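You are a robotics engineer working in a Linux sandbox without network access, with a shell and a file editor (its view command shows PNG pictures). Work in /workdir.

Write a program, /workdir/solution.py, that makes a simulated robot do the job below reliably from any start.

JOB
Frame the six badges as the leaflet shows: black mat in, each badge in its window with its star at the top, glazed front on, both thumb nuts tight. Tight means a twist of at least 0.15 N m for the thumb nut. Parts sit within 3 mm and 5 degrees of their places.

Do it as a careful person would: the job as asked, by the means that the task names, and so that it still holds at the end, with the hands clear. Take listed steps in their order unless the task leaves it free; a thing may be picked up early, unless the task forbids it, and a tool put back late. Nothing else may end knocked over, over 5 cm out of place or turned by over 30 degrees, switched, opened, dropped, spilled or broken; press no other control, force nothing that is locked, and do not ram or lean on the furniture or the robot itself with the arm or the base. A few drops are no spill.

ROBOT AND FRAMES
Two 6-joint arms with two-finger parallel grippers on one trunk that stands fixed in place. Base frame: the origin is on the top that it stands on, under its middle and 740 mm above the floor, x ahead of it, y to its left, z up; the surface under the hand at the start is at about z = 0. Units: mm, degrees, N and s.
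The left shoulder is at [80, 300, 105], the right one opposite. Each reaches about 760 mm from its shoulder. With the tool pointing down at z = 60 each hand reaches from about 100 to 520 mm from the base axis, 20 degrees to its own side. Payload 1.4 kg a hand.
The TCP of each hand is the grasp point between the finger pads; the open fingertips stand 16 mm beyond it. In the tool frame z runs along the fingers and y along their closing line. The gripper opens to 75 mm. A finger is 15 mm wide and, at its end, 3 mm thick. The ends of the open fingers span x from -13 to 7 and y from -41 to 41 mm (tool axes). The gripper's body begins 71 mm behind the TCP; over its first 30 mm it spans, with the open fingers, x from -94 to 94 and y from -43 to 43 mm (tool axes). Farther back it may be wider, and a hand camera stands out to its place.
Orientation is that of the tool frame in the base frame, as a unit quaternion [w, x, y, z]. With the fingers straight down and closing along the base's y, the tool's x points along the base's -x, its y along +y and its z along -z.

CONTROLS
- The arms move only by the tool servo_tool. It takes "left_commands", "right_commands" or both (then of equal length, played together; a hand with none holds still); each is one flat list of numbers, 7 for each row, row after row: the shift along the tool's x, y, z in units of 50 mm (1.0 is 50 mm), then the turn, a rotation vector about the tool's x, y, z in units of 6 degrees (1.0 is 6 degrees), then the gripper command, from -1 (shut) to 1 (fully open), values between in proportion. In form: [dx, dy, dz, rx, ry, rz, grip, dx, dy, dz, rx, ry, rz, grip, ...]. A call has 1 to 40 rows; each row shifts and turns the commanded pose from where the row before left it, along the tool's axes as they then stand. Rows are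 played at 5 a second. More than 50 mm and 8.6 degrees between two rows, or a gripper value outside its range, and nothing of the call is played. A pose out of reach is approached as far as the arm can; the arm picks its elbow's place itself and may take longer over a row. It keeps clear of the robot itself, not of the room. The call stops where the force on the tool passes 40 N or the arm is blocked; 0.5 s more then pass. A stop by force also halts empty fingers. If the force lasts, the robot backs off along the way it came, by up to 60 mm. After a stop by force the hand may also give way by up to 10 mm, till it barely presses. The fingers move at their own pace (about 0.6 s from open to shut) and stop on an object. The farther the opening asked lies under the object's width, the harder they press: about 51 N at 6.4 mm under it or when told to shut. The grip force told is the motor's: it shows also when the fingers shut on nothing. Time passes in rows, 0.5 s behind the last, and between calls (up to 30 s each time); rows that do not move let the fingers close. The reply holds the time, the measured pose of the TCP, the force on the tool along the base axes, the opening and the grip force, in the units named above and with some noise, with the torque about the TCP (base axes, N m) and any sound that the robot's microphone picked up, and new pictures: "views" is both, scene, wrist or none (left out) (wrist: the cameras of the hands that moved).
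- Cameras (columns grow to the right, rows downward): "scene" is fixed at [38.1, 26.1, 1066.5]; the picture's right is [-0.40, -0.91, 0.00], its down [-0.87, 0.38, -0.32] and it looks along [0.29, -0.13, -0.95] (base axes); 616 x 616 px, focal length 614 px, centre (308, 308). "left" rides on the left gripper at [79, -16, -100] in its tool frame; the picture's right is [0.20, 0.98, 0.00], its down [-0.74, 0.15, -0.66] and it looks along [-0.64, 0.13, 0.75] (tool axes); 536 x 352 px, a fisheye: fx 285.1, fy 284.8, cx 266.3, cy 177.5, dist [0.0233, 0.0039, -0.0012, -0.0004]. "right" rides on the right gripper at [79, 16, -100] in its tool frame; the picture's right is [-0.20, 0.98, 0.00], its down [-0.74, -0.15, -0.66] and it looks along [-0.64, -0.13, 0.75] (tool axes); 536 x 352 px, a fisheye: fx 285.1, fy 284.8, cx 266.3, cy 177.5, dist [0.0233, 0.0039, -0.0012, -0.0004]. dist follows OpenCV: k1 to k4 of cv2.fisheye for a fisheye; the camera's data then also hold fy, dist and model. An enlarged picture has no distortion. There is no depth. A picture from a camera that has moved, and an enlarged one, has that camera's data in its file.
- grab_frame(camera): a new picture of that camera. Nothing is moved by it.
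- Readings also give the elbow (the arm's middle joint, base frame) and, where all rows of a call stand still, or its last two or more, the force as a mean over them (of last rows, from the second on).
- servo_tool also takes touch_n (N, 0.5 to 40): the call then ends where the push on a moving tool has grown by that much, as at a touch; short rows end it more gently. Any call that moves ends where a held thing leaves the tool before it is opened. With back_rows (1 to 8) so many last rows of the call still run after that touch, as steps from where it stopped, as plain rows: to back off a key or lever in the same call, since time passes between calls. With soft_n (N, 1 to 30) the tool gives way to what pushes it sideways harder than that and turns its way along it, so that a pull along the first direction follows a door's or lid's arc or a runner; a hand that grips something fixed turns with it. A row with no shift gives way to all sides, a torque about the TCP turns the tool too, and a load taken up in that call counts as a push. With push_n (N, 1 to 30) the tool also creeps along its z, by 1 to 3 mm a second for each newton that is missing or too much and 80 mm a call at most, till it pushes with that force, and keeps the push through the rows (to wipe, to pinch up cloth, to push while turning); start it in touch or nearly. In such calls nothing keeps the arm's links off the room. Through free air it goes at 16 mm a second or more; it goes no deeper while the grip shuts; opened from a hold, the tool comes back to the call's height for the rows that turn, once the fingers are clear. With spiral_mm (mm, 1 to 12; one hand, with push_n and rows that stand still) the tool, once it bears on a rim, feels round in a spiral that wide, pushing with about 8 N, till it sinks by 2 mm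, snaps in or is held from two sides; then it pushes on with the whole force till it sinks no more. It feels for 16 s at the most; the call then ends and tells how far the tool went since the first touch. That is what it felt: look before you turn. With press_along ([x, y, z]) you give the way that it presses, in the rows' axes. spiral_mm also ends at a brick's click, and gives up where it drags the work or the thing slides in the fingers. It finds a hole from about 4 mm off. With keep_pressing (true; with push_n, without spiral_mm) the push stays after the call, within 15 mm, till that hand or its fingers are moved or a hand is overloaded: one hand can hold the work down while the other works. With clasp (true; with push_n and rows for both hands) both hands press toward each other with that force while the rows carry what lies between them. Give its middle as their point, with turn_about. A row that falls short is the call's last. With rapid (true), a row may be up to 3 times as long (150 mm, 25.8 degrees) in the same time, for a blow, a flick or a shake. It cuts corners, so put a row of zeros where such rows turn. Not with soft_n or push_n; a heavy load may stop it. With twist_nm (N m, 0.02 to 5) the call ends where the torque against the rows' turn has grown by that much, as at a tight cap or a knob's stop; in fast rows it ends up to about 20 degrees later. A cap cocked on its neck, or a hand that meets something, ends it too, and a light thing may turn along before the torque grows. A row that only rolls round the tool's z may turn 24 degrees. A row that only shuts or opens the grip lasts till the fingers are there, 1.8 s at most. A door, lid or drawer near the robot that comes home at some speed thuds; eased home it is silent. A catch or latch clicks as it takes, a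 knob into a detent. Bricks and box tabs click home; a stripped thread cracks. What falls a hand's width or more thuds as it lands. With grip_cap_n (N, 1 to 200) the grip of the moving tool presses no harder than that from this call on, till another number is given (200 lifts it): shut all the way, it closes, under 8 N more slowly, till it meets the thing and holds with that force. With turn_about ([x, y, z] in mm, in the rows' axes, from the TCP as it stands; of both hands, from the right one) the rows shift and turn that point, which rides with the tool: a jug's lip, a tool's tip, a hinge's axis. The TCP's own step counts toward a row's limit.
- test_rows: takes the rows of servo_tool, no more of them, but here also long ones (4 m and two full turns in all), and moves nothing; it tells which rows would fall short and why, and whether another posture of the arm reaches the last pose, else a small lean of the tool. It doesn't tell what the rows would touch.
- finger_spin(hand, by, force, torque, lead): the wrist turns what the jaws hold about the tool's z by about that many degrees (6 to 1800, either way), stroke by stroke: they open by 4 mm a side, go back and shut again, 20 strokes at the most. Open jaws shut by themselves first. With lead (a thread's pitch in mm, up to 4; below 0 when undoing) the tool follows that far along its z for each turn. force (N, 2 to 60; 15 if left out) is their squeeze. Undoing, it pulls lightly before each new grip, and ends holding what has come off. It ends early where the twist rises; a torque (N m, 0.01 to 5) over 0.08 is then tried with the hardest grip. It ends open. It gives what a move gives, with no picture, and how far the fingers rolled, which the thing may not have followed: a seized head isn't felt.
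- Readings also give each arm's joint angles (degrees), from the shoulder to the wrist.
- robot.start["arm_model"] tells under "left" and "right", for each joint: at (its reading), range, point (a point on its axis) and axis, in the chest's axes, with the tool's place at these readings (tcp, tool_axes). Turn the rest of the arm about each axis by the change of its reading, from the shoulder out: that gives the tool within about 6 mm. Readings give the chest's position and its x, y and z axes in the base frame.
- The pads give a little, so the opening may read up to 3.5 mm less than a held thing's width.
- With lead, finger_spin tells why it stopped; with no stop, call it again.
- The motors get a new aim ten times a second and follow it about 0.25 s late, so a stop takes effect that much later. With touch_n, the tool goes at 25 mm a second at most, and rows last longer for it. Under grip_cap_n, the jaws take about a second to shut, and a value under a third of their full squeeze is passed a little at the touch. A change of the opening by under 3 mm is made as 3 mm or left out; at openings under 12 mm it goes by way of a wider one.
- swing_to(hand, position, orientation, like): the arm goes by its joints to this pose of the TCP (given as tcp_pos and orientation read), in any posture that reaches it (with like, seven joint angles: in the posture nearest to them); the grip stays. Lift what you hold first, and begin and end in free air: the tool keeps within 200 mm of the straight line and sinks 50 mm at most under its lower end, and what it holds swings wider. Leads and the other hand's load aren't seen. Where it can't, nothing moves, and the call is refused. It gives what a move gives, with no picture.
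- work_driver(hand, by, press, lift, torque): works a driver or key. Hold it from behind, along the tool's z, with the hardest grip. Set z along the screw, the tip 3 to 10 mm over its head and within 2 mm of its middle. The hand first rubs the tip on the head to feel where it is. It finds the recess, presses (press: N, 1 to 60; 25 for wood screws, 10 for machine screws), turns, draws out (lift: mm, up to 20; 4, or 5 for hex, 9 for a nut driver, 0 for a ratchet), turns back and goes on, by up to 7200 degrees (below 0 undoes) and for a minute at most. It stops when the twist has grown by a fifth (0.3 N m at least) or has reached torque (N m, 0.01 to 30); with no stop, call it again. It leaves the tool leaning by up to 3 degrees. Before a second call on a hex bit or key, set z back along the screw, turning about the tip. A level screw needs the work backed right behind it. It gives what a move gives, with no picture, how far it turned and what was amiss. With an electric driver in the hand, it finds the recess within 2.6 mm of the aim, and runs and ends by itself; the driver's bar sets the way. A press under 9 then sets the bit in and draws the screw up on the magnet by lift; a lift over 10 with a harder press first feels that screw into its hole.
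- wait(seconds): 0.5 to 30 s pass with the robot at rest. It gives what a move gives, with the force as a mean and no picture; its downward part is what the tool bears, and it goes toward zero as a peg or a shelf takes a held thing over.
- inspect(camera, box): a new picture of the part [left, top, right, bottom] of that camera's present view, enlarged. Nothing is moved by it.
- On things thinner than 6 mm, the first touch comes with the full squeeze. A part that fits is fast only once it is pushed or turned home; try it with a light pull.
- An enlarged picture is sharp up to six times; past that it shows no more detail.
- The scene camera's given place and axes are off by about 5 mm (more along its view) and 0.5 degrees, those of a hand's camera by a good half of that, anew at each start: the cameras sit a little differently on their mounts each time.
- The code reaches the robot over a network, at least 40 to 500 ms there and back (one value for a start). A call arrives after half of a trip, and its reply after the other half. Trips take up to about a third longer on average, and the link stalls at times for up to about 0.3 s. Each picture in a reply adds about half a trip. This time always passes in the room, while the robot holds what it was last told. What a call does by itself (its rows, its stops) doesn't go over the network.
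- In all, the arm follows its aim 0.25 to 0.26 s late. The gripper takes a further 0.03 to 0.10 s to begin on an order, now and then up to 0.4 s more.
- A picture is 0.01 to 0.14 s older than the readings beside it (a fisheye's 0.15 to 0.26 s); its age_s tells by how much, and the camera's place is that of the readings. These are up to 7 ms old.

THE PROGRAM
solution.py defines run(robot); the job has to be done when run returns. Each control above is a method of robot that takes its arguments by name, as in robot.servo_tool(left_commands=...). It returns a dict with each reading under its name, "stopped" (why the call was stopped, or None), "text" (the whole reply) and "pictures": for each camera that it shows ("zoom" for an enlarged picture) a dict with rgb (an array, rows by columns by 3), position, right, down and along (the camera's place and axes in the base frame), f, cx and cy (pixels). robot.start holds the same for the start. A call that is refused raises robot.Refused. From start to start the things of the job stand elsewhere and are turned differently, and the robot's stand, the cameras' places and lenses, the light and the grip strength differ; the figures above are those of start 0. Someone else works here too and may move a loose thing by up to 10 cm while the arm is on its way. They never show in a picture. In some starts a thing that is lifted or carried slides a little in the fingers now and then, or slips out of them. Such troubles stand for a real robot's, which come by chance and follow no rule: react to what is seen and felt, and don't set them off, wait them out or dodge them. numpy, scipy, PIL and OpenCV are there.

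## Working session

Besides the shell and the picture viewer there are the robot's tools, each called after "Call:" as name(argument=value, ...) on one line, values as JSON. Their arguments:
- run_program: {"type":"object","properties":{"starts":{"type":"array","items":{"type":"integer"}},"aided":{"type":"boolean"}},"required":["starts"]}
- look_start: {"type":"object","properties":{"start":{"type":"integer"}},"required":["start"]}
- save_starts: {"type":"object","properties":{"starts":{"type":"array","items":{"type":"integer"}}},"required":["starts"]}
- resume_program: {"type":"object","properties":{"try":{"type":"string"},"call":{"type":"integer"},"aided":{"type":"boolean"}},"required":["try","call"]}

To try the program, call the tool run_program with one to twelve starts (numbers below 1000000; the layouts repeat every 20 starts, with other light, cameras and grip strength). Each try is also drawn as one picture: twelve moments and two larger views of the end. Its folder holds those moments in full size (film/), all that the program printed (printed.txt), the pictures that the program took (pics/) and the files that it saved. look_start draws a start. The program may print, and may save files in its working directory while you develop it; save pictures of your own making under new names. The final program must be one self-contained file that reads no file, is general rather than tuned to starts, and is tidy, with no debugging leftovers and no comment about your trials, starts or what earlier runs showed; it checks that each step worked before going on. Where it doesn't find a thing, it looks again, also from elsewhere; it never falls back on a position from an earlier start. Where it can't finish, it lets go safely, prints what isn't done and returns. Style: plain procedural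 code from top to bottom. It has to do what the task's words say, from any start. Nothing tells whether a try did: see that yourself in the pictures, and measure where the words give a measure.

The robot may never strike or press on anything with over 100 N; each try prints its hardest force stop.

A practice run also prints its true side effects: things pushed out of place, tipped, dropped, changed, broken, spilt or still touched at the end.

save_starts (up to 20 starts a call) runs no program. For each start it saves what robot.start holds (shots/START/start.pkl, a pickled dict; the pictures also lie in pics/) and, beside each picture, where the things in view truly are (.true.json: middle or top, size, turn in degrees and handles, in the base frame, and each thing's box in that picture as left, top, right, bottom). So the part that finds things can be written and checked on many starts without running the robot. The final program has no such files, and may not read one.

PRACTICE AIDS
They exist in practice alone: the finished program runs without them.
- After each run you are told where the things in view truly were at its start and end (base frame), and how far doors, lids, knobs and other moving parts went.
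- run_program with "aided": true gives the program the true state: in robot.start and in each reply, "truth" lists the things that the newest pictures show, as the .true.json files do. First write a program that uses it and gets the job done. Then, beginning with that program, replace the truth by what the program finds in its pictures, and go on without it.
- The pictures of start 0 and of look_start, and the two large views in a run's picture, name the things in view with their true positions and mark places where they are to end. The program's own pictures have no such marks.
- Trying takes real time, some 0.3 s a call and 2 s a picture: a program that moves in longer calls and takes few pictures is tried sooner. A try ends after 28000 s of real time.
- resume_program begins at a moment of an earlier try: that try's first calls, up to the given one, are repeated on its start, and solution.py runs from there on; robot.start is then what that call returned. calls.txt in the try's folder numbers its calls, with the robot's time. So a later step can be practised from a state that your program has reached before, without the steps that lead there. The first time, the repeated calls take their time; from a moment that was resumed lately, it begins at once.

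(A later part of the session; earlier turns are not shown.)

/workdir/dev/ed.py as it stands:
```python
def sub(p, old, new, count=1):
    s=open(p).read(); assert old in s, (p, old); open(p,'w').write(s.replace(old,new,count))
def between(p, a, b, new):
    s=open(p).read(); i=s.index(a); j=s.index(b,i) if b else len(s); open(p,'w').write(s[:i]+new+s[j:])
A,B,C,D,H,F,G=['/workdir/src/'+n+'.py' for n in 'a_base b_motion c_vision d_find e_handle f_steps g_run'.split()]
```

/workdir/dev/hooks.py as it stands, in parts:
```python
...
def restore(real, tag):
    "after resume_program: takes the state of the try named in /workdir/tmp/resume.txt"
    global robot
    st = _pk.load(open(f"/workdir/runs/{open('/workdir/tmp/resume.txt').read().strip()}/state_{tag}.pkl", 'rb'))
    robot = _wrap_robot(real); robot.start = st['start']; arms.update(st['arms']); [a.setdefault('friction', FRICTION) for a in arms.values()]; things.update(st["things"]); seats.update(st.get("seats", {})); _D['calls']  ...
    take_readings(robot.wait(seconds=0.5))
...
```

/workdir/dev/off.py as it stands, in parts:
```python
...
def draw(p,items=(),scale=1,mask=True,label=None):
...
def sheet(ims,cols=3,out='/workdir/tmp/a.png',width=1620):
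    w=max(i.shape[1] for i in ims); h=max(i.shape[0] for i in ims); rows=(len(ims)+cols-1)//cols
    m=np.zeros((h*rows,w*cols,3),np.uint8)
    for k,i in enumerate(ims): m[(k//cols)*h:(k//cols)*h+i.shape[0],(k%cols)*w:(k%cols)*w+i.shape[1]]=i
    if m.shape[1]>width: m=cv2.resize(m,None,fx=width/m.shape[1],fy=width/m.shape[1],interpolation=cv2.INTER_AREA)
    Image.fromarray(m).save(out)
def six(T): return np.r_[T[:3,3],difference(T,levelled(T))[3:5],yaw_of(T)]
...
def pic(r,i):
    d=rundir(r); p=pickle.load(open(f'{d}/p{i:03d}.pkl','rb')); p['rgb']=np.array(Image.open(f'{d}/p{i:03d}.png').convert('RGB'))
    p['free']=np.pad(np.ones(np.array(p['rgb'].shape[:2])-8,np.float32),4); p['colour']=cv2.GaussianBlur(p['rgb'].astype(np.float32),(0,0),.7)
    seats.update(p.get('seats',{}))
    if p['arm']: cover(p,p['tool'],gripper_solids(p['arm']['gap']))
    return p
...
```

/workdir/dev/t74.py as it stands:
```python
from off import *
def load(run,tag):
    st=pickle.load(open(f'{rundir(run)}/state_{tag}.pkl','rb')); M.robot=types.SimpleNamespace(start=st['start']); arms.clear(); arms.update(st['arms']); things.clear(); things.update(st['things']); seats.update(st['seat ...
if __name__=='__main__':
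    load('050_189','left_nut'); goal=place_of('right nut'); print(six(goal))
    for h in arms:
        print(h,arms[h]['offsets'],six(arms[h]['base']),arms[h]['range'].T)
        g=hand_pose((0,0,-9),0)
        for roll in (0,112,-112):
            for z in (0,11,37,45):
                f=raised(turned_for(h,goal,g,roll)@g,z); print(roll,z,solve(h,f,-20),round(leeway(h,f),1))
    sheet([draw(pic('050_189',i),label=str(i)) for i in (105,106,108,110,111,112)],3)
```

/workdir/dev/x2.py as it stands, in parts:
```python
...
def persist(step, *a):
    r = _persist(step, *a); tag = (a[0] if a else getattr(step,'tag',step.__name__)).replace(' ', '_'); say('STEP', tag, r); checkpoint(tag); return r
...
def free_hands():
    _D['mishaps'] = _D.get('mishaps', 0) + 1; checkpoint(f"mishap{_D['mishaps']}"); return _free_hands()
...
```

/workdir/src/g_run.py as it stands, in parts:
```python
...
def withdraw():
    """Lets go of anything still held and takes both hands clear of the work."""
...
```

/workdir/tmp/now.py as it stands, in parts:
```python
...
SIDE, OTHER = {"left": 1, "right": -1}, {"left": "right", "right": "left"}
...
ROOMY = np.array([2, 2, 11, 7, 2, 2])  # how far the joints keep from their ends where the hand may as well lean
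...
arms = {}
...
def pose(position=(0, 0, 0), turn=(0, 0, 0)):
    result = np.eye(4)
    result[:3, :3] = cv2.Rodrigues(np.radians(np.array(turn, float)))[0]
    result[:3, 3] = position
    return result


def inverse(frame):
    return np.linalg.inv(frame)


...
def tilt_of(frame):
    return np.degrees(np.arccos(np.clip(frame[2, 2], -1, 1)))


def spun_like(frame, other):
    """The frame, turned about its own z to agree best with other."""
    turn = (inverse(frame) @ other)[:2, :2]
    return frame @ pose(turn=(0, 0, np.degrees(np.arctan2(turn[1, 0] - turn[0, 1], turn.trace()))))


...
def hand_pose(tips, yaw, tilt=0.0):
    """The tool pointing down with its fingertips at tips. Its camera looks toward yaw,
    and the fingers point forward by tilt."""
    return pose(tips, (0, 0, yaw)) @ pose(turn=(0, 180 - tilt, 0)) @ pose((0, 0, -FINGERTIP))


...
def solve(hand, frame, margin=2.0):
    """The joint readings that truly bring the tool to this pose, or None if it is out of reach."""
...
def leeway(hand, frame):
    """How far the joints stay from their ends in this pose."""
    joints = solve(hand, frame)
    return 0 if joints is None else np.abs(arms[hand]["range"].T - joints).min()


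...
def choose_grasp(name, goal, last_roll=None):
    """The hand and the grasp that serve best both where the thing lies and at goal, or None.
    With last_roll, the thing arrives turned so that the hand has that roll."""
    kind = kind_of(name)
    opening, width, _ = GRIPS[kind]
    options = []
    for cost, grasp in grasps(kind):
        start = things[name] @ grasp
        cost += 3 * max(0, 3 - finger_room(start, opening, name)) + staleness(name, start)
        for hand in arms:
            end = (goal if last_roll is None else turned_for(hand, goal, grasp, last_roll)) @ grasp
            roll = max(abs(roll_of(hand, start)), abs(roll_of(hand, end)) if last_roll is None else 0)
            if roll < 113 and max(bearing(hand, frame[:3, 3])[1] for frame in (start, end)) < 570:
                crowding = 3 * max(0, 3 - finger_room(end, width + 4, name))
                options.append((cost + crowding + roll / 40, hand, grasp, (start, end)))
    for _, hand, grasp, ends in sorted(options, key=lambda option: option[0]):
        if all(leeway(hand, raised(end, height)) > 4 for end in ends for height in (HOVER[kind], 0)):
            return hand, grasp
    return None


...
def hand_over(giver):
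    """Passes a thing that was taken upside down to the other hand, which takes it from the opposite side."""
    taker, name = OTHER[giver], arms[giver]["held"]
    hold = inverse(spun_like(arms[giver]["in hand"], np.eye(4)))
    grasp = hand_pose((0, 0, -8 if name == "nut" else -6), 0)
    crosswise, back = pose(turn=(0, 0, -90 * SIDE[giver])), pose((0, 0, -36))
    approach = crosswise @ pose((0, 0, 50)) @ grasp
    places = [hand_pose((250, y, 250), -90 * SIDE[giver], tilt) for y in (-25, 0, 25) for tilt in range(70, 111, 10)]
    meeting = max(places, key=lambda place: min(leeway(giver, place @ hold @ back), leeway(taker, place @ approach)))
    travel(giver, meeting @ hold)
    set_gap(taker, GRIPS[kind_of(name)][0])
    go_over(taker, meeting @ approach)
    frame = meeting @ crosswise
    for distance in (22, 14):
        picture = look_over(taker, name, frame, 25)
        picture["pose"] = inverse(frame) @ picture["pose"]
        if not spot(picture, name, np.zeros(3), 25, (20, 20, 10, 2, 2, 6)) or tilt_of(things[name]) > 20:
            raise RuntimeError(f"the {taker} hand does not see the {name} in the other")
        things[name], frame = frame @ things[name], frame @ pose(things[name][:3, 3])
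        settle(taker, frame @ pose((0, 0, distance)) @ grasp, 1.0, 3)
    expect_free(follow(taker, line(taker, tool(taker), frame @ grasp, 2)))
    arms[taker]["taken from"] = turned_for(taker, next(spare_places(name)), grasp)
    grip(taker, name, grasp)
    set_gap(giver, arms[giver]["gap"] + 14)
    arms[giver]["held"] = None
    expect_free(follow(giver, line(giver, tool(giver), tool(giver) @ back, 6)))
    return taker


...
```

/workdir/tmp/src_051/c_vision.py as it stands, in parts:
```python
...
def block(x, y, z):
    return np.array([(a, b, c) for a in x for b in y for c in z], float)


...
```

```bash
cd /workdir; sed -n 1,217p src/a_base.py
```

```text
"""Frames six badges in the shadow box: mat, badges, glazed front, two thumb nuts.

Units are mm and degrees. A pose is a 4 x 4 matrix in the base frame. A thing's own
frame lies in the middle of its top face, with z up and x toward the top of the picture.
"""
import cv2
import numpy as np
from scipy.optimize import least_squares
from scipy.spatial.transform import Rotation

# The leaflet: the badges in the order of its steps, each with its window's place in the mat.
WINDOWS = {"green": (31, -61), "yellow": (31, 0), "red": (31, 61),
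           "orange": (-31, -61), "purple": (-31, 0), "blue": (-31, 61)}
HUES = {"red": 358, "orange": 24, "yellow": 45, "green": 141, "blue": 220, "purple": 273}

# The kit.
FRAME_OUTER, FRAME_INNER, MAT_HALF = (85, 115), (65, 95), (64, 94)
BOX_TOP, BOX_DEPTH, CHAMFER = 27.0, 13.0, 1.5
STUD_Y, STUD_HEIGHT, STUD_RADIUS, PITCH = 105.0, 23.0, 3.0, 1.0
STUDS = {"left nut": (0, STUD_Y), "right nut": (0, -STUD_Y)}
WINDOW_RADIUS, BADGE_RADIUS = 23.0, 22.0
NUT_RADIUS, NUT_GRIP, COLLAR_RADIUS, BORE_RADIUS = 11.72, 9.4, 7.0, 3.2
RING_RADII, STAR_OFFSET, STAR_RADII = (17.4, 18.4), 7.2, (7.4, 2.8)
THICKNESS = {"box": 18.0, "front": 15.0, "mat": 3.0, "badge": 8.0, "nut": 14.0}
SIZES = {"box": 115, "front": 115, "mat": 94, "badge": 22, "nut": 12}  # from the middle to the end

# The robot.
SIDE, OTHER = {"left": 1, "right": -1}, {"left": "right", "right": "left"}
JOINTS = [0, 1, 3, 4, 5, 6]
FRICTION = np.array([0.5, 0.15, 1.2, 1.2, 1.1, 1.0])  # about how far each joint trails its aim
FRICTION_PER_MM = np.array([0, 0.0043, 0, 0, 0, 0])  # the shoulder's grows with the reach
SAG = np.array([0, 0, 0.35, 0, 0, 0])
FINGERTIP, TRUNK_RADIUS = 16.0, 80.0
ROOMY = np.array([2, 2, 11, 7, 2, 2])  # how far the joints keep from their ends where the hand may as well lean
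STRETCHED = 35.0  # with the elbow straighter than this, the hand cannot be placed exactly
UNCALIBRATED, CALIBRATED = (30, 30, 15, 4, 4, 6), (20, 20, 6, 1.5, 1.5, 6)  # how far off a first guess may be
# For each kind of thing: the opening with which to come down, its width in the grip, and the squeeze.
GRIPS = {"mat": (36, 18, 25), "badge": (57, 44, 25), "front": (40, 20, 50), "nut": (40, 24, 25)}
HOVER = {"mat": 18, "badge": 17, "front": 30, "nut": 37}  # how far above its place a thing is lined up
BOARD_END = 205.0  # from the middle of the box; beyond it stands the leaflet, with pictures of all the parts
CLEAR_HEIGHT = 65.0  # above the studs and their nuts, the highest things on the board
STROKE_ROLL = 112.0  # a stroke on a nut goes from this roll of the tool to its opposite
NUDGES = [(0, 0), (0, 0), (0, 1.2), (0, -1.2), (1.2, 0), (-1.2, 0), (0, 0)]  # aims in turn at a stud
ASKEW = 15.0  # a badge or nut that leans more than this is first set upright
TWIST = 0.3  # N m; twice what the nuts need

robot = None
arms = {}
things = {}  # name -> the pose in which it was last seen
seats = {}  # badge -> its measured pose in the box's frame
approaches = []  # (name, the tool's yaw) of each try to pick a thing up


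# ---------------------------------------------------------------- poses

def pose(position=(0, 0, 0), turn=(0, 0, 0)):
    result = np.eye(4)
    result[:3, :3] = cv2.Rodrigues(np.radians(np.array(turn, float)))[0]
    result[:3, 3] = position
    return result


def inverse(frame):
    return np.linalg.inv(frame)


def carry(frame, points):
    return np.asarray(points, float) @ frame[:3, :3].T + frame[:3, 3]


def difference(to, start):
    """The shift and the turn, along the base axes, that lead from start to to."""
    turn = cv2.Rodrigues(to[:3, :3] @ start[:3, :3].T)[0].ravel()
    return np.r_[to[:3, 3] - start[:3, 3], np.degrees(turn)]


def moved(frame, shift=(0, 0, 0), turn=(0, 0, 0)):
    """The frame shifted along the base axes and turned about its own origin."""
    result = pose(turn=turn) @ frame
    result[:3, 3] = frame[:3, 3] + shift
    return result


def raised(frame, height):
    return moved(frame, (0, 0, height))


def yaw_of(frame):
    return np.degrees(np.arctan2(frame[1, 0], frame[0, 0]))


def tilt_of(frame):
    return np.degrees(np.arccos(np.clip(frame[2, 2], -1, 1)))


def spun_like(frame, other):
    """The frame, turned about its own z to agree best with other."""
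    turn = (inverse(frame) @ other)[:2, :2]
    return frame @ pose(turn=(0, 0, np.degrees(np.arctan2(turn[1, 0] - turn[0, 1], turn.trace()))))


def levelled(frame):
    return pose(frame[:3, 3], (0, 0, yaw_of(frame)))


def wrapped(angle, period=360):
    return (angle + period / 2) % period - period / 2


def heading(angle):
    return np.array([np.cos(np.radians(angle)), np.sin(np.radians(angle)), 0.0])


def hand_pose(tips, yaw, tilt=0.0):
    """The tool pointing down with its fingertips at tips. Its camera looks toward yaw,
    and the fingers point forward by tilt."""
    return pose(tips, (0, 0, yaw)) @ pose(turn=(0, 180 - tilt, 0)) @ pose((0, 0, -FINGERTIP))


def kind_of(name):
    return "badge" if name in WINDOWS else name.split()[-1]


# ---------------------------------------------------------------- the arms' geometry

def set_up_arm(hand):
    start = robot.start
    model, chest = start["arm_model"][hand], np.array(start["chest position"])
    axes = np.array(model["axis"])[JOINTS]
    u, _, vt = np.linalg.svd(np.array(model["tool_axes"]).T)
    rest = pose(np.array(model["tcp"]) + chest)
    rest[:3, :3] = u @ vt
    at = np.array(model["at"])[JOINTS]
    limits = np.array(model["range"], float)[JOINTS]
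    limits[2, 0] = STRETCHED
    mount = inverse(rest) @ camera_pose(start["pictures"][hand])
    arms[hand] = {
        "at": at, "range": limits, "rest": rest,
        "points": np.array(model["point"])[JOINTS] + chest,
        "axes": axes / np.linalg.norm(axes, axis=1)[:, None],
        "stated mount": mount, "mount": mount, "offsets": np.zeros(6), "base": np.eye(4),
        "joints": at, "slack": np.zeros(6), "friction": FRICTION, "grip": 1.0, "gap": start[hand + "_finger_gap"],
        "held": None, "in hand": None, "taken from": None, "parked": False,
        "spread": UNCALIBRATED}


def chain(hand, joints):
    """The tool's pose as the robot reads it at these joint angles, and its Jacobian."""
    arm, frame, axes, points = arms[hand], np.eye(4), [], []
    for axis, point, angle in zip(arm["axes"], arm["points"], joints - arm["at"]):
        axes.append(frame[:3, :3] @ axis)
        points.append(carry(frame, point))
        link = pose(turn=axis * angle)
        link[:3, 3] = point - link[:3, :3] @ point
        frame = frame @ link
    frame = frame @ arm["rest"]
    shifts = np.radians(np.cross(axes, frame[:3, 3] - np.array(points)))
    return frame, np.hstack([shifts, axes]).T


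def unchain(hand, frame, joints):
    """The joint angles at which the robot reads this pose, or None."""
    for _ in range(30):
        now, jacobian = chain(hand, joints)
        error = difference(frame, now)
        if np.abs(error).max() < 2e-3:
            return joints
        step = np.linalg.solve(jacobian.T @ jacobian + 1e-4 * np.eye(6), jacobian.T @ error)
        joints = joints + step * min(1.0, 25 / np.abs(step).max())
    return None


def tool(hand, joints=None):
    """Where the tool truly is, after calibration."""
    arm = arms[hand]
    return arm["base"] @ chain(hand, (arm["joints"] if joints is None else joints) + arm["offsets"])[0]


def bearing(hand, point):
    """The direction and the distance of a point from the arm's upright axis."""
    x, y = point[:2] - carry(arms[hand]["base"], arms[hand]["points"][0])[:2]
    return np.degrees(np.arctan2(y, x)), np.hypot(x, y)


def solve(hand, frame, margin=2.0):
    """The joint readings that truly bring the tool to this pose, or None if it is out of reach."""
    arm = arms[hand]
    frame = inverse(arm["base"]) @ frame
    azimuth = np.degrees(np.arctan2(*(carry(frame, (0, 0, -150)) - arm["points"][0])[1::-1]))
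    ahead, aside, up = frame[:3, 2] @ pose(turn=(0, 0, azimuth))[:3, :3]
    pitch, swing = np.degrees([np.arctan2(ahead, -up), np.arcsin(aside)])
    guess = np.array([azimuth * arm["axes"][0, 2], 25, 90, 65 - pitch, 90 + swing * arm["axes"][4, 0], 0])
    guess[5] = -yaw_of(inverse(chain(hand, guess)[0]) @ frame) * arm["axes"][5, 2]
    joints = unchain(hand, frame, guess)
    if joints is None:
        return None
    joints = joints - arm["offsets"]
    low, high = arm["range"].T
    return joints if np.all((joints > low + margin) & (joints < high - margin)) else None


def leeway(hand, frame):
    """How far the joints stay from their ends in this pose."""
    joints = solve(hand, frame)
    return 0 if joints is None else np.abs(arms[hand]["range"].T - joints).min()


def solve_leaning(hand, frame, margin=2.0):
    """As solve, but the fingers may point outward as far as the reach demands."""
    axis = heading(bearing(hand, frame[:3, 3])[0] - 90)
    for lean in range(41):
        joints = solve(hand, moved(frame, turn=axis * lean), margin)
        if joints is not None:
            return joints
    raise RuntimeError(f"the {hand} hand cannot reach {frame[:3, 3].round()}")
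```

```bash
cd /workdir; sed -n 294,331p runs/051_start213/log.txt | grep -vE '  fit | gap | sink |  settle |grip .*None|> lower|> look_again' | cut -c1-150; cat > dev/t82.py <<'E'
from t74 import *
sheet([draw(pic('051_213',i),label=str(i)) for i in (40,42,44,46,47,49,50,52)],4)
E
cd dev; python3 t82.py
```

```text
[187  426s] XX put_badge the right hand cannot reach [250. -66. 235.]
[187  426s] == checkpoint mishap4 real 440
[188  428s] > set_down left [330.73 114.48  29.8  164.58 -32.3  -11.98]
[195  445s] > find_box_again False
[198  452s]   spot 49 box True [288.94  57.12  26.62   0.01   0.31   2.27]
[198  452s] > put_badge red
[198  452s] > pick_up left red [ -3.73   1.77 -14.69   9.45  19.93 154.63]
[201  459s]   spot 50 red True [311.01 101.57  24.24   0.11  -0.29 -26.16]
[201  459s]   choose_grasp red [317.48 119.3   21.47   0.01   0.31   2.27] None -> left [ -0.     0.    10.3  173.87 -46.59 165.  ]
[201  459s] > pick_up left red [ -0.     0.    10.3  173.87 -46.59 165.  ]
[204  464s]   spot 51 red True [308.74  99.03  24.34  -0.13  -0.01 -26.63]
[222  501s]   misplacement red -> [ 0.26  0.5   1.63  0.28 -0.45  0.12]
[222  501s] STEP red True
[222  501s] == checkpoint red real 527
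```

View /workdir/tmp/a.png

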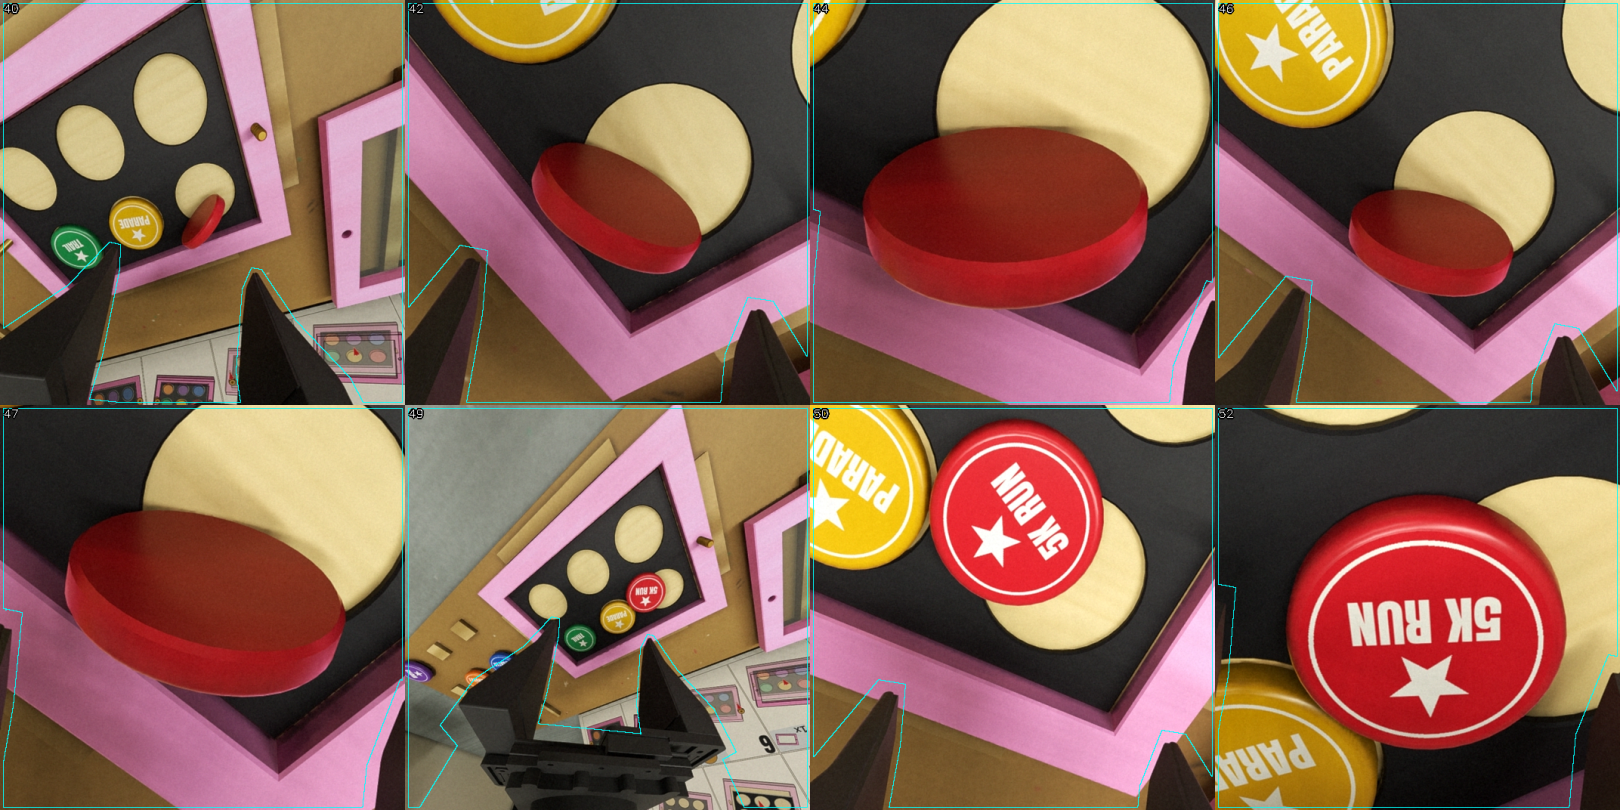

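```bash
cd /workdir; cat > dev/t83.py <<'E'
from t74 import *
for tag in ('mishap3','mishap4'):
    load('051_213',tag)
    giver='left'; taker='right'
    print(arms[giver]['held'], six(arms[giver]['in hand']), tilt_of(arms[giver]['in hand']), arms[giver]['in hand'][:3,2])
    hold = inverse(spun_like(arms[giver]["in hand"], np.eye(4)))
    grasp = hand_pose((0, 0, -6), 0)
    crosswise, back = pose(turn=(0, 0, -90 * SIDE[giver])), pose((0, 0, -36))
    approach = crosswise @ pose((0, 0, 50)) @ grasp
    for y in (-25,0,25):
        print(y,[(t,round(leeway(giver,hand_pose((250,y,250),-90,t)@hold@back)),round(leeway(taker,hand_pose((250,y,250),-90,t)@approach))) for t in range(50,141,10)])
print(arms['left']['range'].T, arms['right']['range'].T)
for t in (70,80,90,100): print(t,solve(taker,hand_pose((250,0,250),-90,t)@approach,-30),solve(giver,hand_pose((250,0,250),-90,t)@hold@back,-30))
E
cd dev; python3 t83.py
```

```text
red [   2.32   -0.     13.99    6.24   27.59 -149.75] 28.279056085723028 [ 0.46 -0.12  0.88]
-25 [(50, 34, 0), (60, 29, 0), (70, 22, 0), (80, 0, 5), (90, 0, 16), (100, 0, 16), (110, 0, 5), (120, 0, 0), (130, 0, 0), (140, 0, 0)]
0 [(50, 28, 0), (60, 22, 0), (70, 20, 0), (80, 0, 7), (90, 0, 18), (100, 0, 20), (110, 0, 10), (120, 0, 5), (130, 0, 2), (140, 0, 2)]
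25 [(50, 22, 0), (60, 15, 0), (70, 14, 0), (80, 0, 10), (90, 0, 20), (100, 0, 22), (110, 0, 14), (120, 0, 9), (130, 0, 6), (140, 0, 5)]
red [  -1.14   -0.     13.51   -6.63   25.7  -133.46] 26.543583635566183 [0.44 0.1  0.89]
-25 [(50, 19, 0), (60, 12, 0), (70, 12, 0), (80, 0, 5), (90, 0, 16), (100, 0, 16), (110, 0, 5), (120, 0, 0), (130, 0, 0), (140, 0, 0)]
0 [(50, 15, 0), (60, 7, 0), (70, 0, 0), (80, 0, 7), (90, 0, 18), (100, 0, 20), (110, 0, 10), (120, 0, 5), (130, 0, 2), (140, 0, 2)]
25 [(50, 12, 0), (60, 0, 0), (70, 0, 0), (80, 0, 10), (90, 0, 20), (100, 0, 22), (110, 0, 14), (120, 0, 9), (130, 0, 6), (140, 0, 5)]
[[-148.  -88.   35.  -88.    2. -118.]
 [ 173.  118.  175.   88.  178.  118.]] [[-148.  -88.   35.  -88.    2. -118.]
 [ 173.  118.  175.   88.  178.  118.]]
70 [  37.86   -4.8   172.38 -108.01   44.06  -63.68] [ 15.08 -10.46 148.01 -91.81   8.76  48.  ]
80 [ 35.29 -31.1  167.74 -63.84  38.63 -72.92] None
90 [ 34.35 -42.44 157.24 -25.98  36.51 -85.5 ] None
100 [ 35.18 -42.59 144.23   3.3   38.39 -98.2 ] None
```

```bash
cd /workdir; cat > dev/t84.py <<'E'
from t74 import *
import itertools
load('051_213','mishap3')
for giver in ('left','right'):
  taker=OTHER[giver]
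  for t in (-55,-40,-27,-15,0,15,27,40,55):
    inhand=pose((0,0,13),(0,t,0))
    hold = inverse(spun_like(inhand, np.eye(4)))
    grasp = hand_pose((0, 0, -6), 0)
    crosswise, back = pose(turn=(0, 0, -90 * SIDE[giver])), pose((0, 0, -36))
    approach = crosswise @ pose((0, 0, 50)) @ grasp
    def best(opts):
        r=[]
        for x,y,z,dy,tilt,spin in opts:
            pl=hand_pose((x,y,z),-90*SIDE[giver]+dy*SIDE[giver],tilt)@pose(turn=(0,0,spin*SIDE[giver]))
            a=leeway(giver,pl@hold@back); 
            r.append((round(min(a,leeway(taker,pl@approach))) if a else 0,x,y,z,dy,tilt,spin))
        return max(r)
    print(giver,t,best(itertools.product([250],(-25,0,25),[250],[0],range(70,111,10),[0])),
      best(itertools.product([250],(-25,0,25),[250],[0],range(70,111,10),(-40,-20,0,20,40))),
      best(itertools.product([250],(-25,0,25),[250],(-20,0,20),range(70,111,10),[0])),
      best(itertools.product([250,320],(-25,0,25),[180,250],[0],range(70,111,10),[0])),flush=True)
E
cd dev; time python3 t84.py
```

```text
left -55 (14, 250, 25, 250, 0, 110, 0) (14, 250, 25, 250, 0, 110, 0) (14, 250, 25, 250, 0, 110, 0) (17, 320, 25, 180, 0, 100, 0)
left -40 (20, 250, 25, 250, 0, 100, 0) (20, 250, 25, 250, 0, 100, 0) (20, 250, 25, 250, 0, 100, 0) (20, 250, 25, 250, 0, 100, 0)
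left -27 (20, 250, 25, 250, 0, 90, 0) (20, 250, 25, 250, 0, 90, 0) (20, 250, 25, 250, 0, 90, 0) (24, 320, 0, 250, 0, 90, 0)
left -15 (18, 250, 0, 250, 0, 90, 0) (19, 250, -25, 250, 0, 90, -20) (18, 250, 0, 250, 0, 90, 0) (18, 320, 0, 250, 0, 90, 0)
left 0 (16, 250, -25, 250, 0, 90, 0) (17, 250, -25, 250, 0, 90, -20) (16, 250, -25, 250, 0, 90, 0) (16, 250, -25, 250, 0, 90, 0)
left 15 (7, 250, 0, 250, 0, 80, 0) (17, 250, -25, 250, 0, 90, -40) (7, 250, 0, 250, 0, 80, 0) (7, 250, 0, 250, 0, 80, 0)
left 27 (0, 250, 25, 250, 0, 110, 0) (13, 250, 0, 250, 0, 80, -40) (0, 250, 25, 250, 20, 110, 0) (0, 320, 25, 250, 0, 110, 0)
left 40 (0, 250, 25, 250, 0, 110, 0) (5, 250, -25, 250, 0, 80, -40) (0, 250, 25, 250, 20, 110, 0) (0, 320, 25, 250, 0, 110, 0)
left 55 (0, 250, 25, 250, 0, 110, 0) (0, 250, 25, 250, 0, 110, 40) (0, 250, 25, 250, 20, 110, 0) (0, 320, 25, 250, 0, 110, 0)
right -55 (14, 250, -25, 250, 0, 100, 0) (14, 250, -25, 250, 0, 100, 0) (14, 250, -25, 250, 0, 100, 0) (17, 250, -25, 180, 0, 100, 0)
right -40 (19, 250, 0, 250, 0, 90, 0) (19, 250, 0, 250, 0, 110, -20) (20, 250, 25, 250, -20, 110, 0) (21, 320, -25, 180, 0, 90, 0)
right -27 (20, 250, -25, 250, 0, 90, 0) (22, 250, 0, 250, 0, 90, -20) (20, 250, -25, 250, 0, 90, 0) (21, 320, -25, 250, 0, 90, 0)
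right -15 (20, 250, -25, 250, 0, 90, 0) (21, 250, 0, 250, 0, 90, -20) (20, 250, -25, 250, 0, 90, 0) (20, 250, -25, 250, 0, 90, 0)
right 0 (19, 250, 0, 250, 0, 90, 0) (20, 250, 0, 250, 0, 90, -20) (19, 250, 0, 250, 0, 90, 0) (19, 250, 0, 250, 0, 90, 0)
right 15 (11, 250, -25, 250, 0, 80, 0) (16, 250, -25, 250, 0, 80, -40) (11, 250, -25, 250, 0, 80, 0) (11, 250, -25, 250, 0, 80, 0)
right 27 (0, 250, 25, 250, 0, 110, 0) (12, 250, 0, 250, 0, 80, -40) (0, 250, 25, 250, 20, 110, 0) (0, 320, 25, 250, 0, 110, 0)
right 40 (0, 250, 25, 250, 0, 110, 0) (3, 250, 25, 250, 0, 80, -40) (0, 250, 25, 250, 20, 110, 0) (0, 320, 25, 250, 0, 110, 0)
right 55 (0, 250, 25, 250, 0, 110, 0) (0, 250, 25, 250, 0, 110, 40) (0, 250, 25, 250, 20, 110, 0) (0, 320, 25, 250, 0, 110, 0)
real	0m7.126s
user	0m7.242s
sys	0m0.055s
```

```bash
cd /workdir; cat dev/x2.py; cat dev/build.sh; grep -n "resume\|def checkpoint" -A3 dev/hooks.py | head -60; cat dev/x10.py | head -40
```

```text
_run, _persist = run, persist
def persist(step, *a):
    r = _persist(step, *a); tag = (a[0] if a else getattr(step,'tag',step.__name__)).replace(' ', '_'); say('STEP', tag, r); checkpoint(tag); return r
_stroke = stroke
def stroke(hand):
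    r = _stroke(hand); say('  stroke', hand, r); return r
_watch_nut = watch_nut
def watch_nut(hand, name):
    r = _watch_nut(hand, name); say('  watch_nut', r, 'F', force(hand)); return r
_find_stud = find_stud
def find_stud(hand, name):
    r = _find_stud(hand, name); say('  find_stud', r); return r
_search = search
def search(name):
    try: return _search(name)
    except RuntimeError as e:
        if 'nowhere' in str(e): checkpoint('lost')
        raise
_free_hands = free_hands
def free_hands():
    _D['mishaps'] = _D.get('mishaps', 0) + 1; checkpoint(f"mishap{_D['mishaps']}"); return _free_hands()
def run(real):
    try: _run(_wrap_robot(real))
    except Exception: print(_tb.format_exc()[-600:])
#!/bin/bash
# build.sh [experiment.py]: program parts + hooks + experiment -> solution.py
cd /workdir; cat src/[a-z]_*.py dev/hooks.py $1 > solution.py; python3 -m py_compile solution.py && wc -l solution.py
71:def checkpoint(tag):
72-    _pk.dump(dict(arms=arms, things=things, seats=seats, start={k: v for k, v in robot.start.items() if k != 'truth'}, calls=_D['calls']), open(f'state_{tag}.pkl', 'wb')); say('== checkpoint', tag, 'real', round(_time.time() - _D['t0']))
73-def restore(real, tag):
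74:    "after resume_program: takes the state of the try named in /workdir/tmp/resume.txt"
75-    global robot
76:    st = _pk.load(open(f"/workdir/runs/{open('/workdir/tmp/resume.txt').read().strip()}/state_{tag}.pkl", 'rb'))
77-    robot = _wrap_robot(real); robot.start = st['start']; arms.update(st['arms']); [a.setdefault('friction', FRICTION) for a in arms.values()]; things.update(st["things"]); seats.update(st.get("seats", {})); _D['calls'] = st['calls']
78-    take_readings(robot.wait(seconds=0.5))
79-def begin(real):
# release experiments: resumed right after the last watch_nut
CASES = {153: ('037_start153', 124, 'mishap2', 'right nut'), 142: ('037_start142', 130, 'mishap1', 'right nut'), 140: ('037_start140', 79, 'mishap1', 'left nut'), 132: ('036_start132', 82, 'mishap1', 'left nut')}
def take_up(real):
    global robot
    run_, n, tag, name = CASES[int(_os.getcwd().split('start')[-1].split('_')[0])]
    st = _pk.load(open(f'/workdir/runs/{run_}/state_{tag}.pkl', 'rb')); p = _pk.load(open(f'/workdir/runs/{run_}/p{n:03d}.pkl', 'rb'))
    first = real.start; robot = _wrap_robot(real); robot.start = st['start']; arms.update(st['arms']); hand = p['cam']; arms[hand] = p['arm']; things.update(p['things']); seats.update(p['seats'])
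    arms[OTHER[hand]]['parked'] = True
    return hand, name
def observe(hand, name, direction):
    "the other hand looks low along direction"
    other = OTHER[hand]; c = place_of(name)[:3, 3]
    for back in (170, 150, 130, 110, 190):
        goal = hand_pose(np.r_[(c - heading(direction) * back)[:2], 75], direction, 32)
        if solve(other, goal, 5) is not None: break
    else: print('no observer pose'); return
    if np.linalg.norm(difference(goal, tool(other))[:3]) > 40: go_over(other, goal)
    return look(other, c + block((-20, 20), (-20, 20), (-14, 20)))
def run(real):
    try:
        hand, name = take_up(real); t0 = tool(hand); T = things['nut']
        _time.sleep(.55)
        set_gap(hand, 29); print('opened', _D['clock'], difference(tool(hand), t0))
        arms[hand]['held'] = None
        look_over(hand, 'nut', T, 12); t1 = tool(hand)
        for k in range(5):
            sink(hand, tool(hand)[2, 3] + 4.4, 4); print(difference(tool(hand), t1))
            look_over(hand, 'nut', T, 12)
    except Exception: print(_tb.format_exc()[-900:])
```

```bash
cd /workdir; python3 - <<'E'
import sys; sys.path.insert(0,'dev')
from ed import *
sub(H,'''    places = [hand_pose((250, y, 250), -90 * SIDE[giver], tilt) for y in (-25, 0, 25) for tilt in range(70, 111, 10)]
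    meeting = max(places, key=lambda place: min(leeway(giver, place @ hold @ back), leeway(taker, place @ approach)))
''','''    options = []
    for y, tilt, spin in block((-25, 0, 25), range(70, 111, 10), (0, -20, -40, -60)):
        place = hand_pose((250, y, 250), -90 * SIDE[giver], tilt) @ pose(turn=(0, 0, spin * SIDE[giver]))
        room = min(leeway(giver, place @ hold @ back), leeway(taker, place @ approach))
        options.append((room * (1 + spin / 100), place))
    meeting = max(options, key=lambda option: option[0])[1]
''')
E
grep -n "def block" -A4 src/c_vision.py
cat > dev/t84.py <<'E'
from t74 import *
import itertools
load('051_213','mishap3')
for giver in ('left','right'):
  taker=OTHER[giver]
  for t in (-55,-27,0,15,27,40,55):
    inhand=pose((0,0,13),(0,t,0))
    hold = inverse(spun_like(inhand, np.eye(4)))
    grasp = hand_pose((0, 0, -6), 0)
    crosswise, back = pose(turn=(0, 0, -90 * SIDE[giver])), pose((0, 0, -36))
    approach = crosswise @ pose((0, 0, 50)) @ grasp
    options = []
    for y, tilt, spin in block((-25, 0, 25), range(70, 111, 10), (0, -20, -40, -60)):
        place = hand_pose((250, y, 250), -90 * SIDE[giver], tilt) @ pose(turn=(0, 0, spin * SIDE[giver]))
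        room = min(leeway(giver, place @ hold @ back), leeway(taker, place @ approach))
        options.append((room * (1 + spin / 100), room,y,tilt,spin,place))
    b=max(options,key=lambda o:o[0]); print(giver,t,np.round(b[:5],1), solve(taker,b[5]@approach,ROOMY) is not None, solve(taker,b[5]@approach,0), solve(giver,b[5]@hold,0))
E
cd dev; python3 t84.py
```

```text
60:def block(x, y, z):
61-    return np.array([(a, b, c) for a in x for b in y for c in z], float)
62-
63-
64-def gripper_solids(gap):
left -55 [ 14.4  14.4 -25.  100.    0. ] True [  27.66  -46.2   144.3    10.06   31.22 -102.14] [ 46.19  -2.9   83.45  64.73  58.2  -33.33]
left -27 [ 19.8  19.8   0.  100.    0. ] True [ 35.18 -42.59 144.23   3.3   38.39 -98.2 ] [ 30.43 -22.7  118.57  26.85  31.44 -25.21]
left 0 [ 16.5  16.5 -25.   90.    0. ] True [ 26.66 -47.51 158.53 -22.24  28.82 -85.46] [ 31.43 -23.91 139.61 -26.61  28.32   4.21]
left 15 [ 10.3  17.2 -25.   90.  -40. ] True [ 24.8  -45.28 151.54 -17.48  26.96 -45.45] [ 30.7  -15.98 152.07 -64.87  38.99  59.21]
left 27 [  7.7  12.9   0.   80.  -40. ] True [ 31.82 -34.57 162.13 -56.08  35.31 -31.26] [ 28.18 -27.49 156.27 -54.88  43.61  55.39]
left 40 [  4.   10.1 -25.   80.  -60. ] True [ 21.95 -35.14 161.67 -60.76  26.04  -4.61] [ 45.03 -32.71 159.42 -47.67  76.76  66.27]
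left 55 [  1.    2.5 -25.   80.  -60. ] True [ 21.95 -35.14 161.67 -60.76  26.04  -4.61] [ 58.36 -26.79 165.69 -67.04 102.92  62.9 ]
right -55 [ 14.2  14.2 -25.  100.    0. ] True [  34.71  -35.56  141.43    1.81   32.78 -101.51] [ 41.85 -10.8   90.38  64.49  59.06 -31.61]
right -27 [ 20.4  20.4 -25.   90.    0. ] True [ 34.   -33.69 154.63 -31.79  30.89 -85.86] [ 33.47 -22.9  109.92  42.88  43.35 -27.67]
right 0 [18.8 18.8  0.  90.   0. ] True [ 27.05 -37.62 156.17 -29.58  23.94 -85.64] [ 30.32 -30.91 142.88 -23.16  32.48   4.51]
right 15 [ 11.1  13.8  25.   90.  -20. ] True [ 18.95 -40.88 153.89 -24.49  15.84 -65.17] [ 34.91 -18.5  154.22 -67.1   44.23  39.84]
right 27 [  8.5  10.7   0.   80.  -20. ] False [ 26.94 -25.39 164.23 -72.94  25.93 -44.72] [ 31.61 -25.35 158.79 -66.33  45.26  40.52]
right 40 [  3.4   8.6   0.   80.  -60. ] True [ 23.48 -23.49 158.16 -72.03  22.8   -1.14] [ 47.11 -40.76 161.89 -42.69  83.91  65.62]
right 55 [  0.   0. -25.  70.   0.] False None None
```

```bash
cd /workdir; python3 - <<'E'
import sys; sys.path.insert(0,'dev')
from ed import *
sub(H,'''        room = min(leeway(giver, place @ hold @ back), leeway(taker, place @ approach))
        options.append((room * (1 + spin / 100), place))
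''','''        if solve(taker, place @ approach, ROOMY) is not None:
            room = min(leeway(giver, place @ hold @ back), leeway(taker, place @ approach))
            options.append((room * (1 + spin / 100), place))
''')
E
cat > dev/x14.py <<'E'
def run(real):
    try:
        restore(real, 'mishap2')
        free_hands()
        for n in ('red',):
            persist(put_badge, n)
        withdraw()
    except Exception: print(_tb.format_exc()[-900:])
E
echo 051_start213 > tmp/resume.txt; cat dev/x2.py dev/x14.py > tmp/x.py; dev/build.sh tmp/x.py; sed -n 138,142p runs/051_start213/calls.txt | cut -c1-150
```

```text
1766 solution.py
138 305.8 s servo_tool
139 307.6 s servo_tool
140 312.7 s servo_tool
141 314.5 s wait
142 315.9 s servo_tool
```

Call:
resume_program(try="051_start213", call=140)

```text
start 213: the program ran to its end; ended at 925 s after 229 calls; force stops 0; side effects: none; picture: runs/052_start213/film.png
truly, at the start (base frame, mm): window mat middle [409.0, -202.0, 21.0], turned -90.0 degrees; glazed front middle [389.0, 318.0, 27.0], turned -90.0 degrees; red souvenir badge middle [225.0, -202.0, 20.0], turned -55.0 degrees; yellow souvenir badge middle [295.0, -272.0, 20.0], turned -140.0 degrees; green souvenir badge middle [225.0, -132.0, 20.0], turned -70.0 degrees; blue souvenir badge middle [295.0, -132.0, 20.0], turned -115.0 degrees; purple souvenir badge middle [225.0, -272.0, 20.0], turned -30.0 degrees; orange souvenir badge middle [295.0, -202.0, 20.0], turned -130.0 degrees; thumb nut middle [242.0, 275.0, 16.0], turned -90.0 degrees; thumb nut middle [242.0, 355.0, 16.0], turned -90.0 degrees; badge frame work board middle [337.0, 60.0, 10.0], turned -90.0 degrees; shadow box middle [292.0, 60.0, 30.0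], turned -90.0 degrees; badge frame leaflet middle [592.0, 60.0, 133.0], turned -90.0 degrees
truly, at the end (base frame, mm): window mat middle [292.0, 58.0, 17.0], turned -90.0 degrees; glazed front middle [389.0, 318.0, 27.0], turned -90.0 degrees; red souvenir badge middle [332.0, 112.0, 37.0], turned -58.0 degrees; yellow souvenir badge middle [324.0, 58.0, 19.0], turned -103.0 degrees; green souvenir badge middle [322.0, -2.0, 19.0], turned -90.0 degrees; blue souvenir badge middle [295.0, -132.0, 20.0], turned -115.0 degrees; purple souvenir badge middle [225.0, -272.0, 20.0], turned -30.0 degrees; orange souvenir badge middle [295.0, -202.0, 20.0], turned -130.0 degrees; thumb nut middle [242.0, 275.0, 16.0], turned -90.0 degrees; thumb nut middle [242.0, 355.0, 16.0], turned -90.0 degrees; shadow box middle [292.0, 59.0, 30.0], turned -90.0 degrees; badge frame work board middle [337.0, 60.0, 10.0], turned -90.0 degrees; badge frame leaflet middle [592.0, 60.0, 133.0], turned -90.0 degrees
Trouble: the right hand does not see the red in the other.
Trouble: the right hand does not see the red in the other.
Trouble: the right hand does not see the red in the other.
Trouble: the right hand does not see the red in the other.
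Trouble: the right hand does not see the red in the other.
Trouble: the right hand does not see the red in the other.
Trouble: the right hand does not see the red in the other.
Trouble: the right hand does not see the red in the other.
```

```bash
cd /workdir; grep -vE '  fit | gap | sink |  settle |grip .*None|> lower|> look_again' runs/052_start213/log.txt | cut -c1-150 | head -40
```

```text
[141  314s] == checkpoint mishap1 real 224
[144  319s] > search red
[147  328s]   spot 1 red True [328.61 110.03  29.2  129.33 -14.91 -14.21]
[147  328s] > put_badge red
[147  328s] > pick_up left red [ -6.35   6.44 -10.77  39.36  38.81 134.59]
[150  334s]   spot 2 red True [329.35 113.86  33.09 151.82 -21.1  -11.19]
[150  334s] > pick_up left red [ -6.47   3.27 -12.78  18.57  36.78 153.21]
[163  368s]   spot 5 red False 
[163  368s] XX put_badge the right hand does not see the red in the other
[163  368s] == checkpoint mishap2 real 270
[164  371s] > set_down left [329.42 112.44  31.02 156.16 -25.75 -11.12]
[172  395s] > find_box_again False
[175  400s]   spot 6 box True [288.99  57.1   26.82   0.02   0.29   2.22]
[175  400s] > put_badge red
[175  400s] > pick_up left red [ -3.81   3.5  -14.21  18.99  20.69 137.45]
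[178  409s]   spot 7 red True [328.79 115.58  32.8  154.35 -21.18 -10.43]
[191  445s]   spot 10 red False 
[191  445s] XX put_badge the right hand does not see the red in the other
[191  445s] == checkpoint mishap3 real 338
[192  448s] > set_down left [327.93 114.3   31.26 157.85 -41.14 -15.89]
[200  472s] > find_box_again False
[203  477s]   spot 11 box True [288.65  57.02  26.68   0.01   0.38   2.15]
[203  477s] > put_badge red
[203  477s] > pick_up left red [ -3.66   2.63 -14.54  14.09  19.64 144.35]
[206  485s]   spot 12 red True [330.43 115.19  32.38 151.78 -24.05 -11.68]
[209  492s]   spot 13 red True [329.55 113.74  31.1  160.52  -4.49  -3.37]
[211  495s]   spot 14 red True [331.23 114.94  29.3  167.58  -3.01  -1.84]
[219  521s]   spot 15 red False 
[219  521s] XX put_badge the right hand does not see the red in the other
[219  521s] == checkpoint mishap4 real 410
[220  524s] > set_down left [331.23 114.94  29.3  160.05 -38.69 -14.5 ]
[229  550s] > find_box_again False
[232  555s]   spot 16 box True [289.02  56.86  26.54  -0.     0.37   2.27]
[232  555s] > put_badge red
[232  555s] > pick_up left red [ -2.76   2.62 -14.82  13.95  14.65 136.42]
[235  564s]   spot 17 red True [329.88 113.16  32.86 151.93 -22.57 -11.38]
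[245  591s]   spot 19 red True [ -5.82   1.03  -5.16 119.8   -0.3   -1.01]
[245  591s] XX put_badge the right hand does not see the red in the other
[245  591s] == checkpoint mishap5 real 478
[246  594s] > set_down left [328.66 112.71  30.44 149.25 -48.25 -20.02]
```

```bash
cd /workdir; cat > dev/t82.py <<'E'
from t74 import *
sheet([draw(pic('052_213',i),label=str(i)) for i in (4,5,10,15,19,9,14,18)],4)
E
cd dev; python3 t82.py; cd ..; grep -E '^\[16[0-3] ' runs/052_start213/log.txt | cut -c1-150 | head -20
```

```text
[161  360s]   gap right 57 -> 57.2 0.0
[163  368s]   fit [5] red [  4.19  15.65  -8.4  -12.27   4.47  -0.55] d [  6.19   4.15  -8.4  -12.29   4.41  -0.07] q 0.17
[163  368s]   fit [5] red [ -2.14  19.7    6.46 -33.09  15.47  -4.18] d [ -0.14   8.2    6.46 -33.63  14.25  -0.02] q 0.19
[163  368s]   fit [5] red [ 0.08 10.93 -1.9  11.43  7.02  0.71] d [ 2.08 -0.57 -1.9  11.47  6.95  0.01] q 0.17
[163  368s]   fit [5] red [-7.72 10.44 19.9   6.67  5.93  0.33] d [ 4.78 -4.06 -3.1   6.68  5.91 -0.01] q 0.12
[163  368s]   fit [5] red [ -4.06  20.33  15.44 -10.93   3.74  -0.57] d [  8.44   5.83  -7.56 -10.94   3.68  -0.22] q 0.16
[163  368s]   fit [5] red [-10.75  16.44  23.13  -0.05  -0.29   0.  ] d [ 1.75  1.94  0.13 -0.05 -0.29 -0.  ] q 0.05
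[163  368s]   fit [5] red [-1.97 16.65  6.57  2.18 10.58  0.22] d [ 6.03  3.65 -4.43  2.2  10.58  0.01] q 0.12
[163  368s]   fit [5] red [ -2.17  20.31   8.51 -34.53   5.07  -1.32] d [  5.83   7.31  -2.49 -34.59   4.67   0.06] q 0.26
[163  368s]   fit [5] red [-7.8  10.73 13.79 -3.13  3.25 -0.09] d [ 0.2  -2.27  2.79 -3.13  3.25 -0.01] q 0.07
[163  368s]   fit [5] red [ -1.93  19.58   7.71 -41.09   3.93  -1.77] d [ 0.24 -0.73 -0.8  -6.57 -1.46 -0.05] q 0.24
[163  368s]   fit [5] red [ -6.9   16.63  20.44  30.76 -10.48   0.34] d [  1.1    3.63   4.44  -4.16 -10.94  -0.06] q 0.18
[163  368s]   fit [5] red [-5.96 13.51 17.76 16.09 21.5   2.16] d [ 2.04  0.51  1.76 -8.34 -3.47  0.03] q 0.14
[163  368s]   fit [5] red [-10.89  20.86  20.36 -13.61  33.5  -10.85] d [ -2.89   7.86   4.36 -17.25  -2.67   0.16] q 0.26
[163  368s]   fit [5] red [ -8.06  22.07  16.31 -30.28  23.72  -8.43] d [-0.06  9.07  0.31 -7.37 -3.44  0.01] q 0.28
[163  368s]   fit [5] red [ -0.89  17.68   3.93 -48.13  11.47  -1.45] d [  7.11   4.68 -12.07 -13.37  11.03  -0.15] q 0.28
[163  368s]   fit [5] red [ -7.05  21.35  16.27 -24.9  -23.55   6.14] d [ 0.95  8.35  0.27 -1.43  2.63 -0.02] q 0.14
[163  368s]   fit [5] red [ -9.48  21.36  18.99   1.3  -36.05  -1.24] d [-1.48  8.36  2.99  1.74 -1.04  0.01] q 0.26
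[163  368s]   fit [5] red [ -8.05  18.5   19.76  20.66 -23.75  -4.37] d [-0.05  5.5   3.76 -3.2   1.81 -0.13] q 0.24
[163  368s]   spot 5 red False 
```

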